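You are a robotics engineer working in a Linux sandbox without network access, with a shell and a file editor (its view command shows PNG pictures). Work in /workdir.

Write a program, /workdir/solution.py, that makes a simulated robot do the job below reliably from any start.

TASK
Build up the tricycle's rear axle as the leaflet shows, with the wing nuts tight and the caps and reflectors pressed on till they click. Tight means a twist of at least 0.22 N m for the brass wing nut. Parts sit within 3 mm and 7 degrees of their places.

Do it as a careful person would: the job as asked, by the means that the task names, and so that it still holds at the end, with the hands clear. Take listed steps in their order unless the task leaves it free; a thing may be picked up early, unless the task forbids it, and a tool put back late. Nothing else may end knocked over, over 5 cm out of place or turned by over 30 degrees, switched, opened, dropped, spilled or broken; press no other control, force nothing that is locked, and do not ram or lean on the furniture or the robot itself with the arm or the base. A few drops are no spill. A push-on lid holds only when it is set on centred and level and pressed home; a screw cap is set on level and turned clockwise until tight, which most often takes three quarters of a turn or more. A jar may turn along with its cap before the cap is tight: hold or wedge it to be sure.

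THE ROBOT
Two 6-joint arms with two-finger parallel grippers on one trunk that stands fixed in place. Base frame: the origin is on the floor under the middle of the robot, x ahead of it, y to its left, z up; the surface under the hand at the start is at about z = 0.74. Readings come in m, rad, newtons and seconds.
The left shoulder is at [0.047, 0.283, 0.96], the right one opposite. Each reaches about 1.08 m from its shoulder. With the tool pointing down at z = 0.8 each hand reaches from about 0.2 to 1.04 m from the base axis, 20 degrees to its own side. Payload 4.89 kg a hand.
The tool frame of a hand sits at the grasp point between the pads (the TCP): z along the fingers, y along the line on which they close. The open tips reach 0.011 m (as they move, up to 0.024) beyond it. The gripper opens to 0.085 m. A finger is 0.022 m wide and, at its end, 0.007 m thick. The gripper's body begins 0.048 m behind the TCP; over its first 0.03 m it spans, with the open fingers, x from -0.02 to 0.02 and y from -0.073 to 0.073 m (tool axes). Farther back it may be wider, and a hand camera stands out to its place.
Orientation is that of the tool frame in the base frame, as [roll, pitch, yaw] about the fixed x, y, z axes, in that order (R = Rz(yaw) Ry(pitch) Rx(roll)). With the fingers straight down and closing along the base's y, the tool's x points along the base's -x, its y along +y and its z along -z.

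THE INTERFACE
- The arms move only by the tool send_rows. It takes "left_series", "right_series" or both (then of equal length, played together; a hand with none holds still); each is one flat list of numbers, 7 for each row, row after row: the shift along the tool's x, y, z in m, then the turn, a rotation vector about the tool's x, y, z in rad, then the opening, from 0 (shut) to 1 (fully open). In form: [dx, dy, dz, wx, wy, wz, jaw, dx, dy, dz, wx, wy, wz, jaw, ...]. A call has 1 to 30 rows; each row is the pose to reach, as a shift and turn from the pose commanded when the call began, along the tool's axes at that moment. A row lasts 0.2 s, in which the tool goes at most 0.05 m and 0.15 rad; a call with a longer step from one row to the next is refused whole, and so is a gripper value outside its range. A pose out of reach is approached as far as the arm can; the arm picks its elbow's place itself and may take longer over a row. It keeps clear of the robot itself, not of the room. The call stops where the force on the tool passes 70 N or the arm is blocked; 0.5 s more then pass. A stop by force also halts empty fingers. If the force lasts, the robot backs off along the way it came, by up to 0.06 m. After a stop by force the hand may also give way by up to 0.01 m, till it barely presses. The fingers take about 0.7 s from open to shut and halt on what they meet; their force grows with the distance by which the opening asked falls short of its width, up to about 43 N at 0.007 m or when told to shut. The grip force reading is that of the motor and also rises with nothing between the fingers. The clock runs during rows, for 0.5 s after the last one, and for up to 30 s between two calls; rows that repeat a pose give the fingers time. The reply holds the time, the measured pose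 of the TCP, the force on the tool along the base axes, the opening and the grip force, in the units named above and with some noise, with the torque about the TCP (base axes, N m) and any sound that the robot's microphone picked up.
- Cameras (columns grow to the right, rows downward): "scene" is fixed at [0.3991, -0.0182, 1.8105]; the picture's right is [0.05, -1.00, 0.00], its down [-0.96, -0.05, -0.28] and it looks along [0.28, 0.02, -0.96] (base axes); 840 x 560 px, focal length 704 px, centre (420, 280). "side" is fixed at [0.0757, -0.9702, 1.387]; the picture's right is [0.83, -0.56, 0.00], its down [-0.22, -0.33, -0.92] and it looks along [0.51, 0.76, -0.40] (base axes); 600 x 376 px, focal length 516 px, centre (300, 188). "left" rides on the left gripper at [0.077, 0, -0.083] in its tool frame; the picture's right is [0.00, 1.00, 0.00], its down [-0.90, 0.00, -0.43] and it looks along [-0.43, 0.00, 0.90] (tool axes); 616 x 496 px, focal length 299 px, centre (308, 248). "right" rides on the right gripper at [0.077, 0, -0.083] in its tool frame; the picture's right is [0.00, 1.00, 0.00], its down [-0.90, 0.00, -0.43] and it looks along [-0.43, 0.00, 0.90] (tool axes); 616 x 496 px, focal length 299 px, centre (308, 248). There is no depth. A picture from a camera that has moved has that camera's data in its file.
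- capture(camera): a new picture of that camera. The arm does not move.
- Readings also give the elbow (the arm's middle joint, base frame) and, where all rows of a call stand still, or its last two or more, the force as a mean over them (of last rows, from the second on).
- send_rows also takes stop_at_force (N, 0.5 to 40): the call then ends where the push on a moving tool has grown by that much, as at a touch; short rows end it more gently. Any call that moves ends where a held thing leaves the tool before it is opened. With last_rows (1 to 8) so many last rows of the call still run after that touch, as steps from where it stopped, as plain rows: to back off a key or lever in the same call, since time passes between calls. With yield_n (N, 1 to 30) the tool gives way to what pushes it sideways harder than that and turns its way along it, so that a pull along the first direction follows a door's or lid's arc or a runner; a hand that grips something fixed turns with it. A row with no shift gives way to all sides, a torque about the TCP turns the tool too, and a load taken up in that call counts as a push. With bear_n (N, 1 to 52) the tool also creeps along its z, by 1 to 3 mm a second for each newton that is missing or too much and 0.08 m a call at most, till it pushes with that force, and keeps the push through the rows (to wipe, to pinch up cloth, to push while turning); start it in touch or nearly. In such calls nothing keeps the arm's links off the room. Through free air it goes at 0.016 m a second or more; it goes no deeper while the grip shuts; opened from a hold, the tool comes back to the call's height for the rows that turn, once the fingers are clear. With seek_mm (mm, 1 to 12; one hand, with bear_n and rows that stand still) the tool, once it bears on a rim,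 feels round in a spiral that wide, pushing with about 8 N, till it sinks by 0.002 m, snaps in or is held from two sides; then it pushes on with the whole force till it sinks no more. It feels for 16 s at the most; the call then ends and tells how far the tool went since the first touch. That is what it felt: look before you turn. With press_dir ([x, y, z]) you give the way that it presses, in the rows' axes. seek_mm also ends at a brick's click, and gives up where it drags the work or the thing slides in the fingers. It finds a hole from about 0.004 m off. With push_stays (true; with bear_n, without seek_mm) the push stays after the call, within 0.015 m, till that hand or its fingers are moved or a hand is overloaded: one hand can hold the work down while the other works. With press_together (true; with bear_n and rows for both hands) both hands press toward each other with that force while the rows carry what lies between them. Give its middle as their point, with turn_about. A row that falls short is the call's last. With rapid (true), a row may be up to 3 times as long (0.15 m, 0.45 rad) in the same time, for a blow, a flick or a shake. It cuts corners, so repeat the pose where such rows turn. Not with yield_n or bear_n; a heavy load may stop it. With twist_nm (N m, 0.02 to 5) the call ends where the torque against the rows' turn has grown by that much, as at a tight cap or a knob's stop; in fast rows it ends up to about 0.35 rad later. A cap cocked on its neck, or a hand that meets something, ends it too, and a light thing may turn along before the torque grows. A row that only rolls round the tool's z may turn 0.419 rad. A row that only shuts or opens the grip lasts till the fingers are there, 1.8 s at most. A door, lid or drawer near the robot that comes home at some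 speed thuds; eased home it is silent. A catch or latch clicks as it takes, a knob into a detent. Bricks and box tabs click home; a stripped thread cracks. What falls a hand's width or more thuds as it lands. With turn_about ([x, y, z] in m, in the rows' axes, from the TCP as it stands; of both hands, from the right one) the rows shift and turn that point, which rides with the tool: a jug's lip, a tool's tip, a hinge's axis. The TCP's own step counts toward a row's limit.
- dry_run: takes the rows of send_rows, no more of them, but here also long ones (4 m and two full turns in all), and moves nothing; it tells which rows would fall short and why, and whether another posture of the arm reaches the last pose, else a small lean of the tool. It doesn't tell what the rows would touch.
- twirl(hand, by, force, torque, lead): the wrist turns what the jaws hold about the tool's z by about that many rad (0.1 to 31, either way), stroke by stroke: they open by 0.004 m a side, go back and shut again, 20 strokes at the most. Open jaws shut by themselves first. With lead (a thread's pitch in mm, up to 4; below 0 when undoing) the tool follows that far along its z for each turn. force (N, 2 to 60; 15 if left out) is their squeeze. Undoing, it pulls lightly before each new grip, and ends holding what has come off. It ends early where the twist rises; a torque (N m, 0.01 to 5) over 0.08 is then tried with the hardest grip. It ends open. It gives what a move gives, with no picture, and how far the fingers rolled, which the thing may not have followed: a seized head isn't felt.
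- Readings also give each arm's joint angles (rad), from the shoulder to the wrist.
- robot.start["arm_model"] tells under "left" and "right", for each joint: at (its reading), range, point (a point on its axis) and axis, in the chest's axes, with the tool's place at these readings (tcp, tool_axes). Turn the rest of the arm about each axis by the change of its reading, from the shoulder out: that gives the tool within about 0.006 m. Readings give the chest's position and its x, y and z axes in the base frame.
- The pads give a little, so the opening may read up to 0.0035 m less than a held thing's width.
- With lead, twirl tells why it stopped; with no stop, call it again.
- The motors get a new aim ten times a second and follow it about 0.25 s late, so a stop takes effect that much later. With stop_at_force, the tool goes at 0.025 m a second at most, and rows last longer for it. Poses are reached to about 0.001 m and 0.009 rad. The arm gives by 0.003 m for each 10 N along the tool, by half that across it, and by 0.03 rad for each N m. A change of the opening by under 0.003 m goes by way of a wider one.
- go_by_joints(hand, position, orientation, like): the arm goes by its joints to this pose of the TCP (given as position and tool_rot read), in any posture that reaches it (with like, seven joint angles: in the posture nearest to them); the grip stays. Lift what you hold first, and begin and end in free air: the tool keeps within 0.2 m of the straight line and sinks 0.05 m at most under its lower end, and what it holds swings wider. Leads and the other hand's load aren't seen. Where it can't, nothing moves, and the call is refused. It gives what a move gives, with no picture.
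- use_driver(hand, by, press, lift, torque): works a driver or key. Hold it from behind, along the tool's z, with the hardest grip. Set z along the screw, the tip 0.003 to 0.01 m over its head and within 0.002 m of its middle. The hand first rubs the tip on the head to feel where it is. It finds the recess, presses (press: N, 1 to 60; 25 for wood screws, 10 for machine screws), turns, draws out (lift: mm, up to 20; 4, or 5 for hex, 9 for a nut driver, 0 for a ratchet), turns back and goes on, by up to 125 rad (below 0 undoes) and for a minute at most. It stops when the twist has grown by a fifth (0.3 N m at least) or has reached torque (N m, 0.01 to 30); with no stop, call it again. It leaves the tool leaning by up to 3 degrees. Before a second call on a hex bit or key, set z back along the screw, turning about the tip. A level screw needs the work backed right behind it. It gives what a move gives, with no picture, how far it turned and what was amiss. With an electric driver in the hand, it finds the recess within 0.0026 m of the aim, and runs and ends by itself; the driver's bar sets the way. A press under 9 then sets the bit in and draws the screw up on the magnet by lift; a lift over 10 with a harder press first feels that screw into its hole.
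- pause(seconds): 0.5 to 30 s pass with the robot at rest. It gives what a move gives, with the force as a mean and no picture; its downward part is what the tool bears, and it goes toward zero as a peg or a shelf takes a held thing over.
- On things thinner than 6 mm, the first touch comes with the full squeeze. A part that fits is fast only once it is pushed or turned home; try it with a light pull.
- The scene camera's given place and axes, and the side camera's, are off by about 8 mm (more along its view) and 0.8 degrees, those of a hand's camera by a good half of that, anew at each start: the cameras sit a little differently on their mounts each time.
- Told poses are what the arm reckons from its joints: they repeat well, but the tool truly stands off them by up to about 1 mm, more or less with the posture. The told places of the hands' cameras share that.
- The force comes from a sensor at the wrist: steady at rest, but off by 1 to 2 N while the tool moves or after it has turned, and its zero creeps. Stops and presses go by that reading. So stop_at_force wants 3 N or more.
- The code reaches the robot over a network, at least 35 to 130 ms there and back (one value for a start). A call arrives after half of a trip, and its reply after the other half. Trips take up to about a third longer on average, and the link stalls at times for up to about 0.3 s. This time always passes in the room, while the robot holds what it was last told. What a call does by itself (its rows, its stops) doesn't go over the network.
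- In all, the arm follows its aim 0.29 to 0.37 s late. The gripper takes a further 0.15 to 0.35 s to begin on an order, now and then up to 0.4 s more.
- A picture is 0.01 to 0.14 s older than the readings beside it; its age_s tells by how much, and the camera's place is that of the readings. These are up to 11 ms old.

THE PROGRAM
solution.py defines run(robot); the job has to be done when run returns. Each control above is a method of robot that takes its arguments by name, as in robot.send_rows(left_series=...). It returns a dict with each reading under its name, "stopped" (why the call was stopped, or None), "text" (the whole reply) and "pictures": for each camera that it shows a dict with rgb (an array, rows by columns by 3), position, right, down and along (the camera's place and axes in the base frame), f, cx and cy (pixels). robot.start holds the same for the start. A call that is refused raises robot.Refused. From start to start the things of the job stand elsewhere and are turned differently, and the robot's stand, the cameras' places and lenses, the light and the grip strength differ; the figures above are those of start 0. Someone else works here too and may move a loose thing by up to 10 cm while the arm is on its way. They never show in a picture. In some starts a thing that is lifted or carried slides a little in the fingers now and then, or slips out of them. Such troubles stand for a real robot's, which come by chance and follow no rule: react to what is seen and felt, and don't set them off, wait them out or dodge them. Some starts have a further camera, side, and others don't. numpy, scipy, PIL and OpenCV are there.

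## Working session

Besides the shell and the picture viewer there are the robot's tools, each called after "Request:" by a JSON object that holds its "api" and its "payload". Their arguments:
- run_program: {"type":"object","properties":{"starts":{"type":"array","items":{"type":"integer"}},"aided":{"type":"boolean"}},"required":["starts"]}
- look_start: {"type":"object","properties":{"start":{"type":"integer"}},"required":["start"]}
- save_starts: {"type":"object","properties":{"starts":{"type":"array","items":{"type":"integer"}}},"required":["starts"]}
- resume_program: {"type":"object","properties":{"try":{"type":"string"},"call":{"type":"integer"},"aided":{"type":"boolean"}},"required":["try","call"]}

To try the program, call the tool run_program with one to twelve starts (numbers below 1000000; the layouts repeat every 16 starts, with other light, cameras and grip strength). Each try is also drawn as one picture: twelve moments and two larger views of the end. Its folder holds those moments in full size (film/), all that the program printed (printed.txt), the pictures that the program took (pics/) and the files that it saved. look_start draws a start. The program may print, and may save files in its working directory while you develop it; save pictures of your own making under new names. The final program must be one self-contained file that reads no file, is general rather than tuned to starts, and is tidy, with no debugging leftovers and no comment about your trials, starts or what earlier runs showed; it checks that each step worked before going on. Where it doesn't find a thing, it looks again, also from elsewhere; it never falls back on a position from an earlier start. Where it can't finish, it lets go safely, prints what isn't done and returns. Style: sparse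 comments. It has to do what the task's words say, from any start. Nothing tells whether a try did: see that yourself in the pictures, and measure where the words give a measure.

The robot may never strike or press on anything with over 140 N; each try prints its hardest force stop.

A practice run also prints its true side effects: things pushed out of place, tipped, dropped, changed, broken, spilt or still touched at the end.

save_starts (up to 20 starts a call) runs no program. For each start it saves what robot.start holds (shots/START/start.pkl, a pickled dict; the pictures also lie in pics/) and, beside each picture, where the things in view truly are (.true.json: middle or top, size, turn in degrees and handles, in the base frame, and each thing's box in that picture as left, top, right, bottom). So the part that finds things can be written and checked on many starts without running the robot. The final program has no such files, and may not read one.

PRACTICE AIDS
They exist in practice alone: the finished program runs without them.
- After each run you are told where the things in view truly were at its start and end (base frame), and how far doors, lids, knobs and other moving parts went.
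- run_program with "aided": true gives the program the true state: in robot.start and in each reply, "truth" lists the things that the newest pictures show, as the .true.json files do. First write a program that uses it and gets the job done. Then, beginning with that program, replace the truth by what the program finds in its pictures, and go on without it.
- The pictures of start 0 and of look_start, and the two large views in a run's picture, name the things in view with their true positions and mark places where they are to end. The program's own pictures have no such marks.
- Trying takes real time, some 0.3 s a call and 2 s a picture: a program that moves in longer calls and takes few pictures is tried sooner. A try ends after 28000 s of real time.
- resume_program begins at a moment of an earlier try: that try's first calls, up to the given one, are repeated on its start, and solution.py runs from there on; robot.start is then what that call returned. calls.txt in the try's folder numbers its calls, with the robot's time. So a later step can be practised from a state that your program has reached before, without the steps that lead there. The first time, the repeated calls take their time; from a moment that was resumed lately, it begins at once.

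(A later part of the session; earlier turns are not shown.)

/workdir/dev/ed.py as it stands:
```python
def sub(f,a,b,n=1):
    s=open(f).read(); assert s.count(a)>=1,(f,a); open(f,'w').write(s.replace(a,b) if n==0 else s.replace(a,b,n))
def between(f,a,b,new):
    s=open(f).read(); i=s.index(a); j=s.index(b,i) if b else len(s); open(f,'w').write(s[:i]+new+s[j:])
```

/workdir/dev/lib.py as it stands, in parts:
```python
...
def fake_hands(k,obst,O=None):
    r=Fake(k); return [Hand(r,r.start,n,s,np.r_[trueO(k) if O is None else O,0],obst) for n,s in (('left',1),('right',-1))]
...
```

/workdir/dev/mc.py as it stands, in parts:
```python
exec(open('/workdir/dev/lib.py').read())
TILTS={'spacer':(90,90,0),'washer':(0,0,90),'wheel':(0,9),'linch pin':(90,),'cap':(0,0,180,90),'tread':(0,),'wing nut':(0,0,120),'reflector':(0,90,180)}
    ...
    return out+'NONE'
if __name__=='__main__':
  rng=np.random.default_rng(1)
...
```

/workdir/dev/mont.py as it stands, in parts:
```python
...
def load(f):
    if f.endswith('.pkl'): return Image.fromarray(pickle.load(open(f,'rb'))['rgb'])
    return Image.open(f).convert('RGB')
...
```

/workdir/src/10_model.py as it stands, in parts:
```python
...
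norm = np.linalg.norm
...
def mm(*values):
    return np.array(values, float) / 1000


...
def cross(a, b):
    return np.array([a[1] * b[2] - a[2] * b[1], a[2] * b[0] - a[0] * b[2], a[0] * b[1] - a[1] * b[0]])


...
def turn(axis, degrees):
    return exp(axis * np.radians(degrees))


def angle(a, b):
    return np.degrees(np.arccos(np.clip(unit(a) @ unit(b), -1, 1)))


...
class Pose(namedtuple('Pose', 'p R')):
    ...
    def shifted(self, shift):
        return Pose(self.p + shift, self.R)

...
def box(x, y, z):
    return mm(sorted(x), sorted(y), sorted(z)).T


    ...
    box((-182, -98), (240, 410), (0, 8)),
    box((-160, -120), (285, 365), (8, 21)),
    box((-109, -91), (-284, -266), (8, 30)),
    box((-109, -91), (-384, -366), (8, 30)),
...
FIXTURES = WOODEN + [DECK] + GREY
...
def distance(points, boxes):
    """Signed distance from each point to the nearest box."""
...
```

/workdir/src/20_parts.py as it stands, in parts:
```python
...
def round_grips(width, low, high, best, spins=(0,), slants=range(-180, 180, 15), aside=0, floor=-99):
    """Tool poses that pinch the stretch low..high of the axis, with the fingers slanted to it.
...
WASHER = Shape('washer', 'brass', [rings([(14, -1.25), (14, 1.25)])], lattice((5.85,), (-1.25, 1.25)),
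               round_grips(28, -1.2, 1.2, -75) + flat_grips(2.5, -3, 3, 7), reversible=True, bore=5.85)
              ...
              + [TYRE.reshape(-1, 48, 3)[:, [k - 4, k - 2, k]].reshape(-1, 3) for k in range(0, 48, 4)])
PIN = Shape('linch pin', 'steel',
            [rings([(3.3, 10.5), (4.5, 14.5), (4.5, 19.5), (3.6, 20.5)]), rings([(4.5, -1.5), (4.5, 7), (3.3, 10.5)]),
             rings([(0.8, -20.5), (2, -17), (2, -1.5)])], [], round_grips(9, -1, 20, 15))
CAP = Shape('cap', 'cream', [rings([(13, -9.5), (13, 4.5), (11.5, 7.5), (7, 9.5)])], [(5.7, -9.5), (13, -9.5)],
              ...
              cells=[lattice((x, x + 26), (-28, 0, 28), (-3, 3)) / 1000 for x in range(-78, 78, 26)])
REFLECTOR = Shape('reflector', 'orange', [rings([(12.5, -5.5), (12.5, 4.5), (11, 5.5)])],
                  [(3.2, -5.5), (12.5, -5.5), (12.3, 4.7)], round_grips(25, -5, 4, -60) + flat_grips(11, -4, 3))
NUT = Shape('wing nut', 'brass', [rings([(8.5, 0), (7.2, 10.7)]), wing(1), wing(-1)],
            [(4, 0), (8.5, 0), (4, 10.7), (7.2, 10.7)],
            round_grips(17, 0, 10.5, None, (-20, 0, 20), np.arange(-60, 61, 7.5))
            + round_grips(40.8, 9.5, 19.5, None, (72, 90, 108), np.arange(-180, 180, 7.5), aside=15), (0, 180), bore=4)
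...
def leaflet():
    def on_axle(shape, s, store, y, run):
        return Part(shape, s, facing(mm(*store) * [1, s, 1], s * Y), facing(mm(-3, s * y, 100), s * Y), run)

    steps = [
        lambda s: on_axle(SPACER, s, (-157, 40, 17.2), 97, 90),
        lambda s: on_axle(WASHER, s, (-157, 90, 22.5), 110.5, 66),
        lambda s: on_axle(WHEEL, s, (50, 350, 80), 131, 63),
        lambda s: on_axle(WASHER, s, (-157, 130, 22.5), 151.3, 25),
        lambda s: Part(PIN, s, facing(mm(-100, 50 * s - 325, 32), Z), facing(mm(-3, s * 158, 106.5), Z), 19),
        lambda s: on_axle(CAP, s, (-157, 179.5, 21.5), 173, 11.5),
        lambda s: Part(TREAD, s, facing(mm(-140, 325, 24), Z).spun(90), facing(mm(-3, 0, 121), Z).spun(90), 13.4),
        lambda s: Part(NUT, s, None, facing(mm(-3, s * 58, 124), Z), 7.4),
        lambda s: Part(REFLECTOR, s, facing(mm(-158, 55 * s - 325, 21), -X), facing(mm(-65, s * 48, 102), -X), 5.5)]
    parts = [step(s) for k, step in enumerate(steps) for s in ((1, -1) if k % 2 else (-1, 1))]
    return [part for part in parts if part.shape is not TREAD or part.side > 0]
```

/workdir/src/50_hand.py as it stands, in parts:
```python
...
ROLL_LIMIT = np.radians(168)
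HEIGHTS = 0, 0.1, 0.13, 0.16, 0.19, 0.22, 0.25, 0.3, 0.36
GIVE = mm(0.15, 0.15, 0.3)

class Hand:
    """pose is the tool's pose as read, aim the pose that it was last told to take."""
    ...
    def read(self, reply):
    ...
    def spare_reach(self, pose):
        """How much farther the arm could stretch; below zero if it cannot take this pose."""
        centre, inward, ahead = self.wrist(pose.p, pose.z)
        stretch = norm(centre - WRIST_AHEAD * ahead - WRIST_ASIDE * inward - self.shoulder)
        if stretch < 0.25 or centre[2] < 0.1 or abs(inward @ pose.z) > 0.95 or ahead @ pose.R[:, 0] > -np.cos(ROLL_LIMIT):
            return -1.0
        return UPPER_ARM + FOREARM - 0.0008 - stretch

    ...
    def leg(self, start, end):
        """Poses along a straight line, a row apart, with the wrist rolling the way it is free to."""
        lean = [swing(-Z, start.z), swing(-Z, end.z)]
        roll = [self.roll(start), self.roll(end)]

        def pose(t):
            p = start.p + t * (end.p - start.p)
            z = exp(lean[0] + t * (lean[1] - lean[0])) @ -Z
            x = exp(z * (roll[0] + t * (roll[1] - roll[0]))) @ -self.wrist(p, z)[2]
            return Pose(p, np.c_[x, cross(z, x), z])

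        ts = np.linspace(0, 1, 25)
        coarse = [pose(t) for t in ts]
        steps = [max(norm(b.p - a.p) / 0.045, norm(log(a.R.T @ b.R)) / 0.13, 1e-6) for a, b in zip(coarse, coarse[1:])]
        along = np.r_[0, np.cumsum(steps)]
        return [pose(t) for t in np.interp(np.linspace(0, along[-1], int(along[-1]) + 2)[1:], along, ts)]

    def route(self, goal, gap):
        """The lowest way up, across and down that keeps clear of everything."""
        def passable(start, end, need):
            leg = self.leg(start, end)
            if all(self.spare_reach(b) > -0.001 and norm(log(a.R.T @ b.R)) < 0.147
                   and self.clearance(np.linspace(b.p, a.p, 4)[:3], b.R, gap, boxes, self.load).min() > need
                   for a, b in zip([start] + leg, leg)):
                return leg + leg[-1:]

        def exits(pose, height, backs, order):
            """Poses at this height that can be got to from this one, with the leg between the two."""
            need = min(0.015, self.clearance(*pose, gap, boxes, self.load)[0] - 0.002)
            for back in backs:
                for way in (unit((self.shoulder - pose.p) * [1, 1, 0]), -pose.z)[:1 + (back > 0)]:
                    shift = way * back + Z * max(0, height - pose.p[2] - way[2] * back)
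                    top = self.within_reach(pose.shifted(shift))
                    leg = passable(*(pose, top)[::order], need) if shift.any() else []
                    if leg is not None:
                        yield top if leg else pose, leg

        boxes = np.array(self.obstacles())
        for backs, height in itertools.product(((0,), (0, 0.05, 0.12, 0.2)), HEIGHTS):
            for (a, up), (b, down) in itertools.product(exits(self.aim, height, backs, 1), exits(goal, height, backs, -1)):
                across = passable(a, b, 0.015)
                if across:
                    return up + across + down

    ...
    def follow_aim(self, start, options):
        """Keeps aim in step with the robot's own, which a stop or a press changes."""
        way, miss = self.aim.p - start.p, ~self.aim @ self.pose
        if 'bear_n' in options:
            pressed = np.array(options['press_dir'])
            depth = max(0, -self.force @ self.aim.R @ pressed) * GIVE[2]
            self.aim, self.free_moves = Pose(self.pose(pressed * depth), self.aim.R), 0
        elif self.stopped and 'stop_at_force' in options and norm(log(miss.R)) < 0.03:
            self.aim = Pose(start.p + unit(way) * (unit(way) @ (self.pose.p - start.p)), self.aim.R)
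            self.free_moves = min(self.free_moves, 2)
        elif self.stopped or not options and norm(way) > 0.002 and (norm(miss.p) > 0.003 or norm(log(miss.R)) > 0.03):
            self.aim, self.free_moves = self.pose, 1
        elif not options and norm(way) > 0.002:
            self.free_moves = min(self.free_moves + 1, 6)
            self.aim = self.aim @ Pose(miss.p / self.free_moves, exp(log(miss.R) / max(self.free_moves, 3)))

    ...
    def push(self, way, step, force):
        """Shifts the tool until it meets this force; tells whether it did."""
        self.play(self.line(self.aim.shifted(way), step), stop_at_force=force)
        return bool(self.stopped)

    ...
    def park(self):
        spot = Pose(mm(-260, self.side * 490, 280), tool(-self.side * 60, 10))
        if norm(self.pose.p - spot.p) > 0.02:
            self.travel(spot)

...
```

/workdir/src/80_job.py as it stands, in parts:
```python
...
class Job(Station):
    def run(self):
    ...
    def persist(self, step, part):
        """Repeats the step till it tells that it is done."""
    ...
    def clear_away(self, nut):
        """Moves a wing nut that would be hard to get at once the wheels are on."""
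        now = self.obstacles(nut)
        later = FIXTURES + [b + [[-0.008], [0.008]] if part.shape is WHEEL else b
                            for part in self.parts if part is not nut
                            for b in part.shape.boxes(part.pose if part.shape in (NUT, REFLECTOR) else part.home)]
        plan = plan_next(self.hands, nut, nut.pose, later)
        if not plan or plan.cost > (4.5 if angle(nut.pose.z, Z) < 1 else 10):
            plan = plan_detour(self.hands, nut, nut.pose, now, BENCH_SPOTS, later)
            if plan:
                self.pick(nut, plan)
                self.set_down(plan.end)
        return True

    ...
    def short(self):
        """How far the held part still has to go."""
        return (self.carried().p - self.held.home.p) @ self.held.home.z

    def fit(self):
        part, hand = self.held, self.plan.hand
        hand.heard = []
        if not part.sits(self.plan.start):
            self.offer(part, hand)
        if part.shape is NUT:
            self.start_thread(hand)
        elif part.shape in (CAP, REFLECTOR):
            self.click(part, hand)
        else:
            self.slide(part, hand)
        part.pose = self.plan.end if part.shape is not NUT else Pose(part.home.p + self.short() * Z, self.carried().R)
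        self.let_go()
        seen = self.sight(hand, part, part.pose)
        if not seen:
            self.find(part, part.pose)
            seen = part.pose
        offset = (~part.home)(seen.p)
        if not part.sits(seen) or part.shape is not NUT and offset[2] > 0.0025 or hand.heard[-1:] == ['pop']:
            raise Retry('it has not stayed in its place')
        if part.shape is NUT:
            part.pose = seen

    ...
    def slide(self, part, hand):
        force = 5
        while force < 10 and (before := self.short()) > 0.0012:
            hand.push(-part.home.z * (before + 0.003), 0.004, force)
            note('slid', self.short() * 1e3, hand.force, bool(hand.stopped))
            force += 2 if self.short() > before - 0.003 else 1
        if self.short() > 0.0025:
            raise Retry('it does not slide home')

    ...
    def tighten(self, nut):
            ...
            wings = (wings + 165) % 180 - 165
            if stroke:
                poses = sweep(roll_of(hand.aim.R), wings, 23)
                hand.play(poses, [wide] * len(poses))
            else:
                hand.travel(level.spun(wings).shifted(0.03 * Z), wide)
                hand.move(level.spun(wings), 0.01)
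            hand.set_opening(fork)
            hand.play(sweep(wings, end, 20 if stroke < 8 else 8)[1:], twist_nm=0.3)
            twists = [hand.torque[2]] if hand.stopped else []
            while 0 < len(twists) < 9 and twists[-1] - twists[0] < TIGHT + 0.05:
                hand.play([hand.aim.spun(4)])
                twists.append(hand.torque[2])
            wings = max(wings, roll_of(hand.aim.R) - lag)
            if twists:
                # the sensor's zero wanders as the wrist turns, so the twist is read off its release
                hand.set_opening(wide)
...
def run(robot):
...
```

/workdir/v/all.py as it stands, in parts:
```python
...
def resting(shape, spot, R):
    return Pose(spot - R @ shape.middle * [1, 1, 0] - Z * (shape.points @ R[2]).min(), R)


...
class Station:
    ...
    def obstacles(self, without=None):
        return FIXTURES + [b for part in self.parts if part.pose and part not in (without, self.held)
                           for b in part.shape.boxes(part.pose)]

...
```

View /workdir/v/a.png

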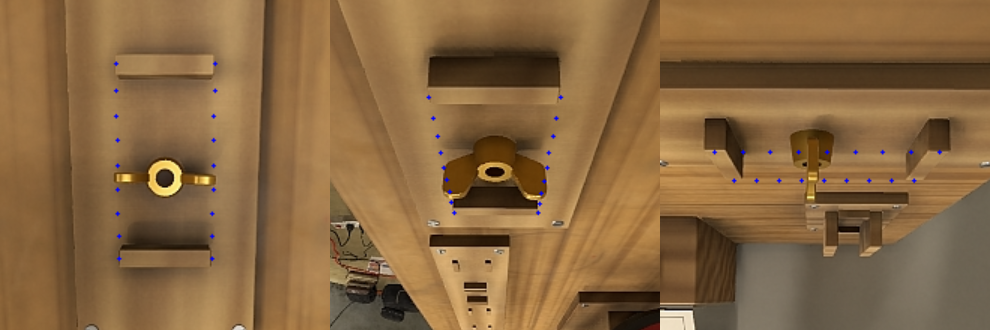

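```bash
cd /workdir && python - <<'E'
exec(open('dev/ed.py').read())
f='src/10_model.py'
sub(f,"    box((-160, -120), (285, 365), (8, 21)),\n","    box((-160, -120), (281, 289), (8, 21)),\n    box((-160, -120), (361, 369), (8, 21)),\n")
f='src/20_parts.py'
sub(f,"(50, 350, 80), 131","(50, 350, 79.3), 131")
sub(f,"[], round_grips(9, -1, 20, 15))","[],\n            round_grips(9, -1, 20, 15) + round_grips(9, 13, 20, 180, slants=(-75, -60, -45, 45, 60, 75)))")
f='src/50_hand.py'
sub(f,"""        steps = [max(norm(b.p - a.p) / 0.045,""","""        stride = 0.045 if self.load is None else 0.02
        steps = [max(norm(b.p - a.p) / stride,""")
sub(f,"HEIGHTS = 0, 0.1, 0.13, 0.16, 0.19, 0.22, 0.25, 0.3, 0.36\n","HEIGHTS = mm(0, 70, *range(100, 251, 10), 270, 300, 330, 360)\n")
sub(f,"need = min(0.015, self","need = min(margin, self")
sub(f,"across = passable(a, b, 0.015)","across = passable(a, b, margin)")
sub(f,"""        boxes = np.array(self.obstacles())
        for backs, height in itertools.product(((0,), (0, 0.05, 0.12, 0.2)), HEIGHTS):
""","""        boxes, margin = np.array(self.obstacles()), 0.015 if self.load is None else 0.006
        heights = [height for height in HEIGHTS if not 0 < height < min(self.aim.p[2], goal.p[2])]
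        for backs, height in itertools.product(((0,), (0, 0.05, 0.12, 0.2)), heights):
""")
f='src/80_job.py'
between(f,"        force = 5\n","        if self.short() > 0.0025:\n",'''        out, aside = part.home.z, np.zeros(3)
        for force, x, y in ((5, 0, 0), (7, -0.7, 0), (7, 0, 0.7), (7, 0, -0.7), (9, 0.7, 0), (9, 0, 0)):
            if self.short() > 0.0025 and force > 5:
                eased = part.home.R @ mm(x, y, 0)
                hand.play([hand.aim.shifted(eased - aside + 0.0015 * out)], stop_at_force=10)
                aside = eased
            if self.short() > (0.0012 if x <= y == 0 else 0.0025):
                hand.push(-out * (self.short() + 0.003), 0.004, force)
                note('slid', self.short() * 1e3, hand.force, bool(hand.stopped))
''')
E
cat > dev/mock.py <<'E'
exec(open('/workdir/dev/lib.py').read())
# planning-only stand-in for the robot: mock.py N what...   (what: part index, or n for nominal nuts, m for moved nuts)
NUTS=pickle.load(open('/workdir/v/nuts.pkl','rb')); OUT=[]
TILTS={'spacer':(90,90,90,0),'washer':(0,0,90),'wheel':(0,9),'linch pin':(90,),'cap':(0,180,90,90),'tread':(0,),'wing nut':(0,0,0,0,120,90),'reflector':(0,90,180)}
def sample(rng,sh,a,b,B,spread,tilts=None):
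    while 1:
        c=a+(b-a)*rng.uniform(0,1)+np.r_[rng.normal(0,spread,2),0]
        tilt=rng.choice(tilts or TILTS[sh.name]); R=turn(Z,rng.uniform(0,360) if rng.random()<.6 or sh is NUT else rng.normal(0,10))@turn(X,tilt)
        lv=[q[1,2] for q in B if (q[0,:2]<c[:2]).all() and (c[:2]<q[1,:2]).all() and q[1,2]<.012]
        if not lv: continue
        P=resting(sh,np.r_[c[:2],max(lv)],R); H=[q for q in B if q[1,2]>max(lv)+.0005]
        pts=np.vstack([sh.cloud,sh.cloud*.5+sh.middle*.5]); ok=lambda P:distance(P(pts),H).min()>0
        if not ok(P): continue
        if tilt==90 and sh not in (PIN,NUT) and rng.random()<.3:
            for _ in range(100):
                Q=P.shifted(.001*cross(P.z,Z)*np.sign(cross(P.z,Z)[0]))
                if not ok(Q) or distance(Q(sh.points),B).min()>.0005: break
                P=Q
        return P
def note(*a):
    if a[0]=='plan': OUT.append(f"{a[2].hand.name[0]}{a[2].cost:.0f}"+('' if norm(a[2].end.p[[0,2]]-[-.02,.11])<.06 else f"({a[2].end.p[0]*1e3:.0f},{a[2].end.p[1]*1e3:.0f})"))
    if a[0]=='push': OUT.append('P')
def print_(s): OUT.append('!'+s.split(': ')[-1][-14:].replace(' ','_'))
def play(h,poses,openings=None,**o):
    h.aim=h.pose=poses[-1]; h.opening=openings[-1] if openings else h.opening; h.stopped=None; h.heard=['snap']
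    h.gap=h.opening or (J.plan.width if J.plan else 0)
    if 'twist_nm' in o or sys._getframe(2).f_code.co_name=='start_thread' and 'stop_at_force' in o: h.stopped='x'; h.aim=h.pose=h.aim.shifted(-.004*Z*('twist_nm' not in o))
    h.torque=Z*(h.opening<.03)
    if min(h.spare_reach(p) for p in poses)<-.002: OUT.append('!reach:'+sys._getframe(2).f_code.co_name)
Hand.play=play
Job.sight=lambda s,h,part,pose,shifts=0: pose
def find(s,part,guess=None,views=()):
    if guess:
        if OUT[-1:]==['P']:
            R=np.eye(3) if part.shape is WASHER else guess.R; c=guess(part.shape.middle)
            guess=resting(part.shape,np.r_[c[:2],max([q[1,2] for q in FIXTURES if (q[0,:2]<c[:2]).all() and (c[:2]<q[1,:2]).all() and q[1,2]<.012]+[0])],R)
        part.pose=guess
Job.find=find; Job.get_bearings=lambda s: []
def job(k):
    global J
    J=Job(None); J.plan=None; J.hands=fake_hands(k,J.hazards); OUT.clear()
    for i in (0,1):
        P=Pose(*NUTS[k,i]); J.parts[13+i].pose=P.shifted(-Z*distance(P(NUT.points),FIXTURES).min())
    return J
def attempt(f):
    global print
    import builtins; print=print_; t=time.time()
    try: f()
    except (GiveUp,Retry) as e: OUT.append('FAIL:'+str(e)[-12:].replace(' ','_'))
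    print=builtins.print
    return ' '.join(OUT)+(f' [{time.time()-t:.0f}s]' if time.time()-t>60 else '')
def where(P): return f"{P.p[0]*1e3:.0f},{P.p[1]*1e3:.0f}/{angle(P.z,Z):.0f}"
def nuts_only(J):
    m=J.mount
    def mount(p):
        if p.shape is NUT: return m(p)
        if p.shape is not REFLECTOR: p.pose=p.home
        if p is J.parts[0]: OUT.append('|'); [h.park() for h in J.hands]
        return True
    J.mount=mount; J.run()
if __name__=='__main__':
  N=int(sys.argv[1])
  for w in sys.argv[2:]:
    good=[]
    for n in range(N):
        rng=np.random.default_rng([n,sum(map(ord,w))]); k=int(rng.integers(16))
        if w[0] in 'nm':
            if w[0]=='n': k=2*n+int(w[1])
            J=job(k)
            if w[0]=='m':
                p=J.parts[13+n%2]; p.pose=sample(rng,NUT,p.pose.p,p.pose.p,J.obstacles(p),.05,(int(angle(p.pose.z,Z)),))
            at=f"{k}:{where(J.parts[13].pose)};{where(J.parts[14].pose)}"; r=attempt(lambda: nuts_only(J))
        else:
            J=job(k); i=int(w); p=J.parts[i]
            for q in J.parts[:i]: q.pose=q.home
            for q,y in zip(J.parts[max(i,13):15],(-252,252)):
                if q.pose.p[1]>-.225: q.pose=Pose(mm(-30,y,0),np.eye(3))
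            p.pose=sample(rng,p.shape,p.pose.p,p.home(Z*(p.run+.014)),J.obstacles(p),.03+p.shape.radius/2)
            at=f"{k}:{where(p.pose)}"; r=attempt(lambda: J.persist(J.mount,p))
        if '!' in r or 'FAIL' in r or '[' in r or w[0]=='n': print(f' {w}#{n}',at,r[:170],flush=True)
        else: good.append(re.sub(r'\([^)]*\) ','>',r).replace(' ',''))
    print(w,' '.join(good),flush=True)
E
python - <<'E'
import pickle; print(sorted(pickle.load(open('/workdir/v/nuts.pkl','rb'))))
E
export OMP_NUM_THREADS=1; timeout 560 python dev/mock.py 8 n0 > v/o0.txt 2>&1 & timeout 560 python dev/mock.py 8 n1 > v/o1.txt 2>&1; wait; tail -n 9 v/o0.txt v/o1.txt
```

```text
[(0, 0), (0, 1), (2, 0), (2, 1), (3, 0), (3, 1), (4, 0), (4, 1), (6, 0), (6, 1), (7, 0), (7, 1), (8, 0), (8, 1), (9, 0), (9, 1), (10, 0), (10, 1), (11, 0), (11, 1), (12, 0), (12, 1), (13, 0), (13, 1), (14, 0), (14, 1), (15, 0), (15, 1)]
==> v/o0.txt <==
 n0#0 0:21,-188/0;-204,-14/0 | r2(35,-252) r4 r4
 n0#1 2:193,-260/0;0,-427/0 | r7(35,-252) r4 r3
 n0#2 4:-204,-301/121;-58,-128/0 r7(-30,-252) | l5 r9(-125,-322) l5
 n0#3 6:-98,-223/121;-32,-266/0 r14(42,-246) | r4 r10 r3
 n0#4 8:-75,-417/90;-24,-177/55 | r5(-30,-252) r4 r9(-55,-440) r3
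 n0#5 10:154,-280/0;-204,-378/120 | r1(35,-252) r5 r9(-125,-328) r3
 n0#6 12:-112,-432/121;40,-452/0 r13(-37,-246) | r4 r10 r3
 n0#7 14:-63,-197/0;-98,-143/0 | r1(-30,-252) l5 r2(-130,-325) l6
n0 

==> v/o1.txt <==
Traceback (most recent call last):
  File "/workdir/dev/mock.py", line 69, in <module>
    J=job(k)
  File "/workdir/dev/mock.py", line 43, in job
    P=Pose(*NUTS[k,i]); J.parts[13+i].pose=P.shifted(-Z*distance(P(NUT.points),FIXTURES).min())
            ~~~~^^^^^
KeyError: (1, 0)
```

```bash
cd /workdir && ls && wc -l src/*.py && cat src/10_model.py src/20_parts.py
```

```text
dev
pics
runs
shots
solution.py
src
src_v1
src_v2
start0
v
  215 src/10_model.py
  118 src/20_parts.py
  158 src/30_vision.py
  100 src/40_fit.py
   57 src/42_edges.py
   73 src/44_find.py
  250 src/50_hand.py
  193 src/60_plan.py
  119 src/70_search.py
  296 src/80_job.py
 1579 total
"""Builds up the tricycle's rear axle in the order of the leaflet.

All planning is in the bench frame: its origin is on the bench top under the middle of the
axle stand, x points away from the robot and y runs along the axle. Each hand finds that
frame, and its own camera's seat, from the screws that hold the fixtures down.
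"""
import functools
import itertools
import re
from collections import namedtuple

import cv2
import numpy as np
from scipy import ndimage
from scipy.optimize import least_squares
from scipy.spatial.transform import Rotation

X, Y, Z = np.eye(3)
DOWN = np.diag([-1.0, 1.0, -1.0])
OPEN = 0.085
norm = np.linalg.norm


class GiveUp(Exception):
    """The job cannot go on."""


class Retry(Exception):
    """This attempt at a part has failed; the part has to be found again."""


class Moved(Retry):
    """The part has moved, through no fault of the grip that was chosen."""


def mm(*values):
    return np.array(values, float) / 1000


def unit(v):
    return v / max(norm(v), 1e-12)


def cross(a, b):
    return np.array([a[1] * b[2] - a[2] * b[1], a[2] * b[0] - a[0] * b[2], a[0] * b[1] - a[1] * b[0]])


def exp(w):
    return cv2.Rodrigues(np.asarray(w, float))[0]


def log(R):
    return Rotation.from_matrix(R).as_rotvec()


def turn(axis, degrees):
    return exp(axis * np.radians(degrees))


def angle(a, b):
    return np.degrees(np.arccos(np.clip(unit(a) @ unit(b), -1, 1)))


def swing(a, b):
    """Rotation vector of the least turn from direction a to direction b."""
    axis = cross(a, b)
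    if norm(axis) < 1e-9:
        axis = cross(a, X if abs(a[0]) < 0.9 else Y)
    return unit(axis) * np.radians(angle(a, b))


def tool(yaw, tilt):
    """Fingers down and turned by yaw, then tipped away from the camera's side by tilt."""
    return turn(Z, yaw) @ turn(Y, -tilt) @ DOWN


class Pose(namedtuple('Pose', 'p R')):
    def __matmul__(self, other):
        return Pose(self.p + self.R @ other.p, self.R @ other.R)

    def __invert__(self):
        return Pose(-self.R.T @ self.p, self.R.T)

    def __call__(self, points):
        return points @ self.R.T + self.p

    @property
    def z(self):
        return self.R[:, 2]

    def shifted(self, shift):
        return Pose(self.p + shift, self.R)

    def spun(self, degrees):
        return Pose(self.p, self.R @ turn(Z, degrees))


def facing(p, z):
    """The pose with this z axis and a level y axis."""
    y = unit(cross(Z, z) if abs(z[2]) < 0.999 else cross(z, X))
    return Pose(p, np.c_[cross(y, z), y, z])


def lattice(*axes):
    return np.array(list(itertools.product(*axes)), float)


def box(x, y, z):
    return mm(sorted(x), sorted(y), sorted(z)).T


def pair(x, y, z):
    return [box(x, y, z), box(x, (-y[0], -y[1]), z)]


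# ---------------------------------------------------------------- the work station

BENCH = box((-224, 290), (-1500, 428), (-45, 0))
SCREWS = np.vstack([
    lattice((-176, -84), (-403, -247), (9,)),
    lattice((-176, -138), (-203, 203), (9,)),
    lattice((-3, 103), (-379, -321, 321, 379), (9,)),
    lattice((-175, -105), (247, 403), (9,)),
    lattice((-58, 58), (-73, 73), (12,))]) / 1000
WOODEN = [
    BENCH,
    box((-183, -131), (-210, 210), (0, 8)),
    box((-183, -77), (-410, -240), (0, 8)),
    box((-182, -98), (240, 410), (0, 8)),
    box((-160, -120), (281, 289), (8, 21)),
    box((-160, -120), (361, 369), (8, 21)),
    box((-109, -91), (-284, -266), (8, 30)),
    box((-109, -91), (-384, -366), (8, 30)),
    box((-167, -149), (-276, -264), (8, 13)),
    box((-167, -149), (-386, -374), (8, 13)),
    *pair((-168, -146), (32, 48), (8, 12)),
    *pair((-166, -148), (84, 96), (8, 13)),
    *pair((-166, -148), (124, 136), (8, 13)),
    *pair((-170, -144), (172, 188), (8, 12)),
    *pair((-10, 110), (315, 385), (0, 8)),
    *pair((12, 88), (329, 371), (8, 32)),
    *pair((2, 98), (339, 361), (8, 20)),
    box((-65, 65), (-80, 80), (0, 11)),
    box((-35, 35), (-55, 55), (11, 90)),
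    box((88, 290), (-215, 215), (0, 82))]
DECK = box((-53, 47), (-85, 85), (88, 118))
GREY = [
    # the pegs, studs and axle of the tricycle
    *pair((-65, -53), (42, 54), (96, 108)),
    *pair((-7, 1), (54, 62), (118, 132)),
    box((-8, 2), (-175, 175), (95, 105)),
    # the wall and the leaflet
    box((290, 400), (-1500, 1000), (-45, 1000)),
    *[box((50 + 0.55 * low, 290), (-213, 213), (low, high))
      for low, high in itertools.pairwise([*range(80, 160, 10), *range(160, 361, 25)])],
    # the seat post, saddle and leaflet of the next job
    box((-139, -104), (-638, -480), (0, 5)),
    box((-104, 80), (-575, -545), (0, 5)),
    box((-59, -34), (-573, -548), (0, 85)),
    box((-142, 100), (-1000, -668), (0, 60)),
    *[box((80 + 33 * k, 290), (-1100, -620), (60 * k, 60 + 60 * k)) for k in range(5)]]
FIXTURES = WOODEN + [DECK] + GREY
OFF_BENCH = [box((-400, -224), (-700, 600), (0, 0)), box((-400, 290), (428, 600), (0, 0))]
GREY_BODIES = [lattice(*[np.linspace(low, high, int((high - low) / 0.06) + 2) for low, high in b.T])
               for b in GREY + OFF_BENCH + [screw + box((-4, 4), (-4, 4), (0, 0)) for screw in SCREWS]]


def distance(points, boxes):
    """Signed distance from each point to the nearest box."""
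    points, boxes = np.atleast_2d(points).astype(np.float32), np.asarray(boxes, np.float32)
    near = ((boxes[:, 0] < points.max(0) + 0.09) & (boxes[:, 1] > points.min(0) - 0.09)).all(1)
    if not near.any():
        return np.full(len(points), 0.09)
    d = [np.maximum(boxes[near, 0, i] - points[:, i, None], points[:, i, None] - boxes[near, 1, i])
         for i in range(3)]
    outside = np.sqrt(sum(np.maximum(e, 0) ** 2 for e in d))
    return (outside + np.minimum(np.maximum(np.maximum(d[0], d[1]), d[2]), 0)).min(1)


def hidden(eye, points, boxes):
    """Whether a box stands between the eye and each point."""
    rays, boxes = np.float32(points - eye + 1e-9), np.float32(np.reshape(boxes, (-1, 2, 3)) - eye)
    enter, leave = 0, 1
    for i in range(3):
        a, b = boxes[:, 0, i, None] / rays[:, i], boxes[:, 1, i, None] / rays[:, i]
        enter, leave = np.maximum(enter, np.minimum(a, b)), np.minimum(leave, np.maximum(a, b))
    return (enter < leave).any(0)


# ---------------------------------------------------------------- the gripper's shape

def tip_reach(gap):
    """How far the fingertips stand out beyond the TCP at this opening."""
    return np.sqrt(0.05715 ** 2 - (gap / 2 - 0.0047) ** 2) - 0.0328


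def rings(profile, n=24):
    """Points of a body turned about z, from (radius, z) in mm."""
    t = np.linspace(0, 2 * np.pi, n, endpoint=False)
    return np.vstack([np.c_[r * np.cos(t), r * np.sin(t), np.full(n, z)] for r, z in profile]) / 1000


PAD = lattice((-11, -5.5, 0, 5.5, 11), (0, 7), (0, -5, -10, -16)) / 1000
KNUCKLE = np.vstack([lattice((-11, 0, 11), (0, 12), (-22, -30, -38)),
                     lattice((-14, 0, 14), (0, 15, 30), (-42, -55))]) / 1000
BODY = np.vstack([lattice((-20, 0, 20), (-70, -55, -40, -20, 0, 20, 40, 55, 70), (-62, -80)) / 1000,
                  lattice((-19, 0, 19), (-50, -25, 0, 25, 50), (-48,)) / 1000,
                  lattice((-56, -35), (-18, 0, 18), (-84, -105, -126)) / 1000,
                  lattice((62, 80, 98), (-16, 0, 16), (-81, -98, -115)) / 1000,
                  rings([(40, z) for z in (-100, -125, -150, -175, -200)], 12)])


def fingers(points, gap):
    one = points + [0, gap / 2, tip_reach(gap)]
    return np.vstack([one, one * [1, -1, 1]])


# ---------------------------------------------------------------- the parts
# A part's z is its axis and points the way it would come off the tricycle.

Grip = namedtuple('Grip', 'R places costs width')


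def round_grips(width, low, high, best, spins=(0,), slants=range(-180, 180, 15), aside=0, floor=-99):
    """Tool poses that pinch the stretch low..high of the axis, with the fingers slanted to it.

    The pads touch this far aside of the axis along x, and the fingertips stay above the floor.
    """
    width, lines = width / 1000, lattice((-aside, aside), (0,), np.linspace(low, high, 9)) / 1000
    tip, grips = tip_reach(width), []
    middles = lattice((-10, -8, -4, 0, 4, 8, 10), (0,), (2, -0.3, -2.5, -3.5, -4.5, -8)) / 1000 + tip * Z
    for spin, slant in itertools.product(spins, slants):
        R = turn(Z, spin) @ tool(0, slant)
        places = lines.mean(0) - middles @ R.T
        on_pad = (lines - places[:, None]) @ R
        inside = np.minimum(0.011 - abs(on_pad[..., 0]), tip - on_pad[..., 2])
        hold = np.sqrt(np.clip((inside - min(0.001, (high - low) / 8000)) / 0.003, 0, 1)).reshape(-1, 2, 9).mean(2).min(1)
        costs = 5 * (1 - hold) + 30 * abs(middles[:, 0]) + (spin % 90 > 0)
        if best is not None:
            costs += min(abs(slant - best), 15 + abs(slant + best)) / 40
        fine = (hold > min(0.4, (high - low) / 20)) & (places[:, 2] + (fingers(PAD, width) @ R[2]).min() > floor / 1000)
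        if fine.any():
            grips.append(Grip(R, places[fine], costs[fine], width))
    return grips


def flat_grips(width, *depths):
    """Tool poses that pinch the end faces, with the fingertips this far short of the axis."""
    middles = np.outer(mm(*depths) + tip_reach(width / 1000), Z)
    return [Grip(R, -middles @ R.T, 0.3 * np.arange(len(depths)), width / 1000)
            for R in (turn(X, 90), turn(X, 90) @ turn(Z, 180))]


def wing(side):
    outline = ((7.5, 3), (19, 7.2), (20.4, 9.4), (20.4, 19.3), (18.8, 21.9), (15.5, 22.4), (12.3, 20.8), (6.5, 10.7))
    return np.array([(side * r, y, z) for r, z in outline for y in (-2, 2)]) / 1000


class Shape:
    """pieces: convex point sets; rims: (radius, z) of the circles on its end faces, in mm;
    spins: the turns about z that leave it the same; bore: radius of the hole through it."""

    def __init__(self, name, colour, pieces, rims, grips, spins=range(0, 360, 15), reversible=False, bore=0, cells=None):
        self.name, self.colour, self.pieces, self.grips = name, colour, pieces, grips
        self.spins, self.reversible, self.cells = spins, reversible, cells or pieces
        self.rims = [rings([rim]) for rim in rims]
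        self.bore = [rings([rim]) for rim in rims if rim[0] == bore]
        self.points, self.cloud = np.vstack(pieces), np.vstack(self.cells)
        self.middle = (self.points.min(0) + self.points.max(0)) / 2
        self.radius = norm(self.points - self.middle, axis=1).max()

    def boxes(self, pose):
        return [np.array([cell.min(0), cell.max(0)]) for cell in map(pose, self.cells)]


TYRE = rings([(56, -11), (64, -11), (69, -8), (71.5, -3), (71.5, 3), (69, 8), (64, 11), (56, 11)], 48)
HUB = rings([(12, -19), (12, 19)])
SPACER = Shape('spacer', 'black', [rings([(8.5, -12), (8.5, 12)])], lattice((5.7, 8.5), (-12, 12)),
               round_grips(17, -12, 12, -90) + flat_grips(24, -7, -3, 0), reversible=True)
WASHER = Shape('washer', 'brass', [rings([(14, -1.25), (14, 1.25)])], lattice((5.85,), (-1.25, 1.25)),
               round_grips(28, -1.2, 1.2, -75) + flat_grips(2.5, -3, 3, 7), reversible=True, bore=5.85)
WHEEL = Shape('wheel', 'wheel', [TYRE, HUB], [*lattice((5.7, 12), (-19, 19)), (56, -11), (56, 11)],
              flat_grips(22, 51) + round_grips(24, 10, 19, 0, slants=range(-45, 46, 15), floor=6), reversible=True,
              cells=[HUB, rings([(52, -4), (52, 4)])]
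              + [TYRE.reshape(-1, 48, 3)[:, [k - 4, k - 2, k]].reshape(-1, 3) for k in range(0, 48, 4)])
PIN = Shape('linch pin', 'steel',
            [rings([(3.3, 10.5), (4.5, 14.5), (4.5, 19.5), (3.6, 20.5)]), rings([(4.5, -1.5), (4.5, 7), (3.3, 10.5)]),
             rings([(0.8, -20.5), (2, -17), (2, -1.5)])], [],
            round_grips(9, -1, 20, 15) + round_grips(9, 13, 20, 180, slants=(-75, -60, -45, 45, 60, 75)))
CAP = Shape('cap', 'cream', [rings([(13, -9.5), (13, 4.5), (11.5, 7.5), (7, 9.5)])], [(5.7, -9.5), (13, -9.5)],
            round_grips(26, -9, 6, -75) + flat_grips(19, -8, -4))
TREAD = Shape('tread', 'black', [lattice((-78, 78), (-28, 28), (-3, 3)) / 1000], [],
              round_grips(56, -3, 3, 0, (0, 180), range(-45, 46, 15)), (0, 180),
              cells=[lattice((x, x + 26), (-28, 0, 28), (-3, 3)) / 1000 for x in range(-78, 78, 26)])
REFLECTOR = Shape('reflector', 'orange', [rings([(12.5, -5.5), (12.5, 4.5), (11, 5.5)])],
                  [(3.2, -5.5), (12.5, -5.5), (12.3, 4.7)], round_grips(25, -5, 4, -60) + flat_grips(11, -4, 3))
NUT = Shape('wing nut', 'brass', [rings([(8.5, 0), (7.2, 10.7)]), wing(1), wing(-1)],
            [(4, 0), (8.5, 0), (4, 10.7), (7.2, 10.7)],
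            round_grips(17, 0, 10.5, None, (-20, 0, 20), np.arange(-60, 61, 7.5))
            + round_grips(40.8, 9.5, 19.5, None, (72, 90, 108), np.arange(-180, 180, 7.5), aside=15), (0, 180), bore=4)


class Part:
    """A part, the place it is kept in, its place on the tricycle, and how far it slides on to get there."""

    def __init__(self, shape, side, store, home, run):
        self.shape, self.side, self.store, self.home, self.run = shape, side, store, home, run / 1000
        self.name = f"{'left' if side > 0 else 'right'} {shape.name}"
        self.pose, self.done, self.doubted, self.failures, self.pushes = store, False, False, [], []

    def sits(self, pose):
        """Whether it is far enough on in this pose to stay there by itself."""
        offset, length = (~self.home)(pose.p), np.ptp(self.shape.points[:, 2])
        reach = self.run + 0.001 if self.shape is NUT else max(0.004, self.run - 0.75 * length - 0.003)
        return norm(offset[:2]) < 0.006 and -0.008 < offset[2] < reach


def leaflet():
    def on_axle(shape, s, store, y, run):
        return Part(shape, s, facing(mm(*store) * [1, s, 1], s * Y), facing(mm(-3, s * y, 100), s * Y), run)

    steps = [
        lambda s: on_axle(SPACER, s, (-157, 40, 17.2), 97, 90),
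        lambda s: on_axle(WASHER, s, (-157, 90, 22.5), 110.5, 66),
        lambda s: on_axle(WHEEL, s, (50, 350, 79.3), 131, 63),
        lambda s: on_axle(WASHER, s, (-157, 130, 22.5), 151.3, 25),
        lambda s: Part(PIN, s, facing(mm(-100, 50 * s - 325, 32), Z), facing(mm(-3, s * 158, 106.5), Z), 19),
        lambda s: on_axle(CAP, s, (-157, 179.5, 21.5), 173, 11.5),
        lambda s: Part(TREAD, s, facing(mm(-140, 325, 24), Z).spun(90), facing(mm(-3, 0, 121), Z).spun(90), 13.4),
        lambda s: Part(NUT, s, None, facing(mm(-3, s * 58, 124), Z), 7.4),
        lambda s: Part(REFLECTOR, s, facing(mm(-158, 55 * s - 325, 21), -X), facing(mm(-65, s * 48, 102), -X), 5.5)]
    parts = [step(s) for k, step in enumerate(steps) for s in ((1, -1) if k % 2 else (-1, 1))]
    return [part for part in parts if part.shape is not TREAD or part.side > 0]
```

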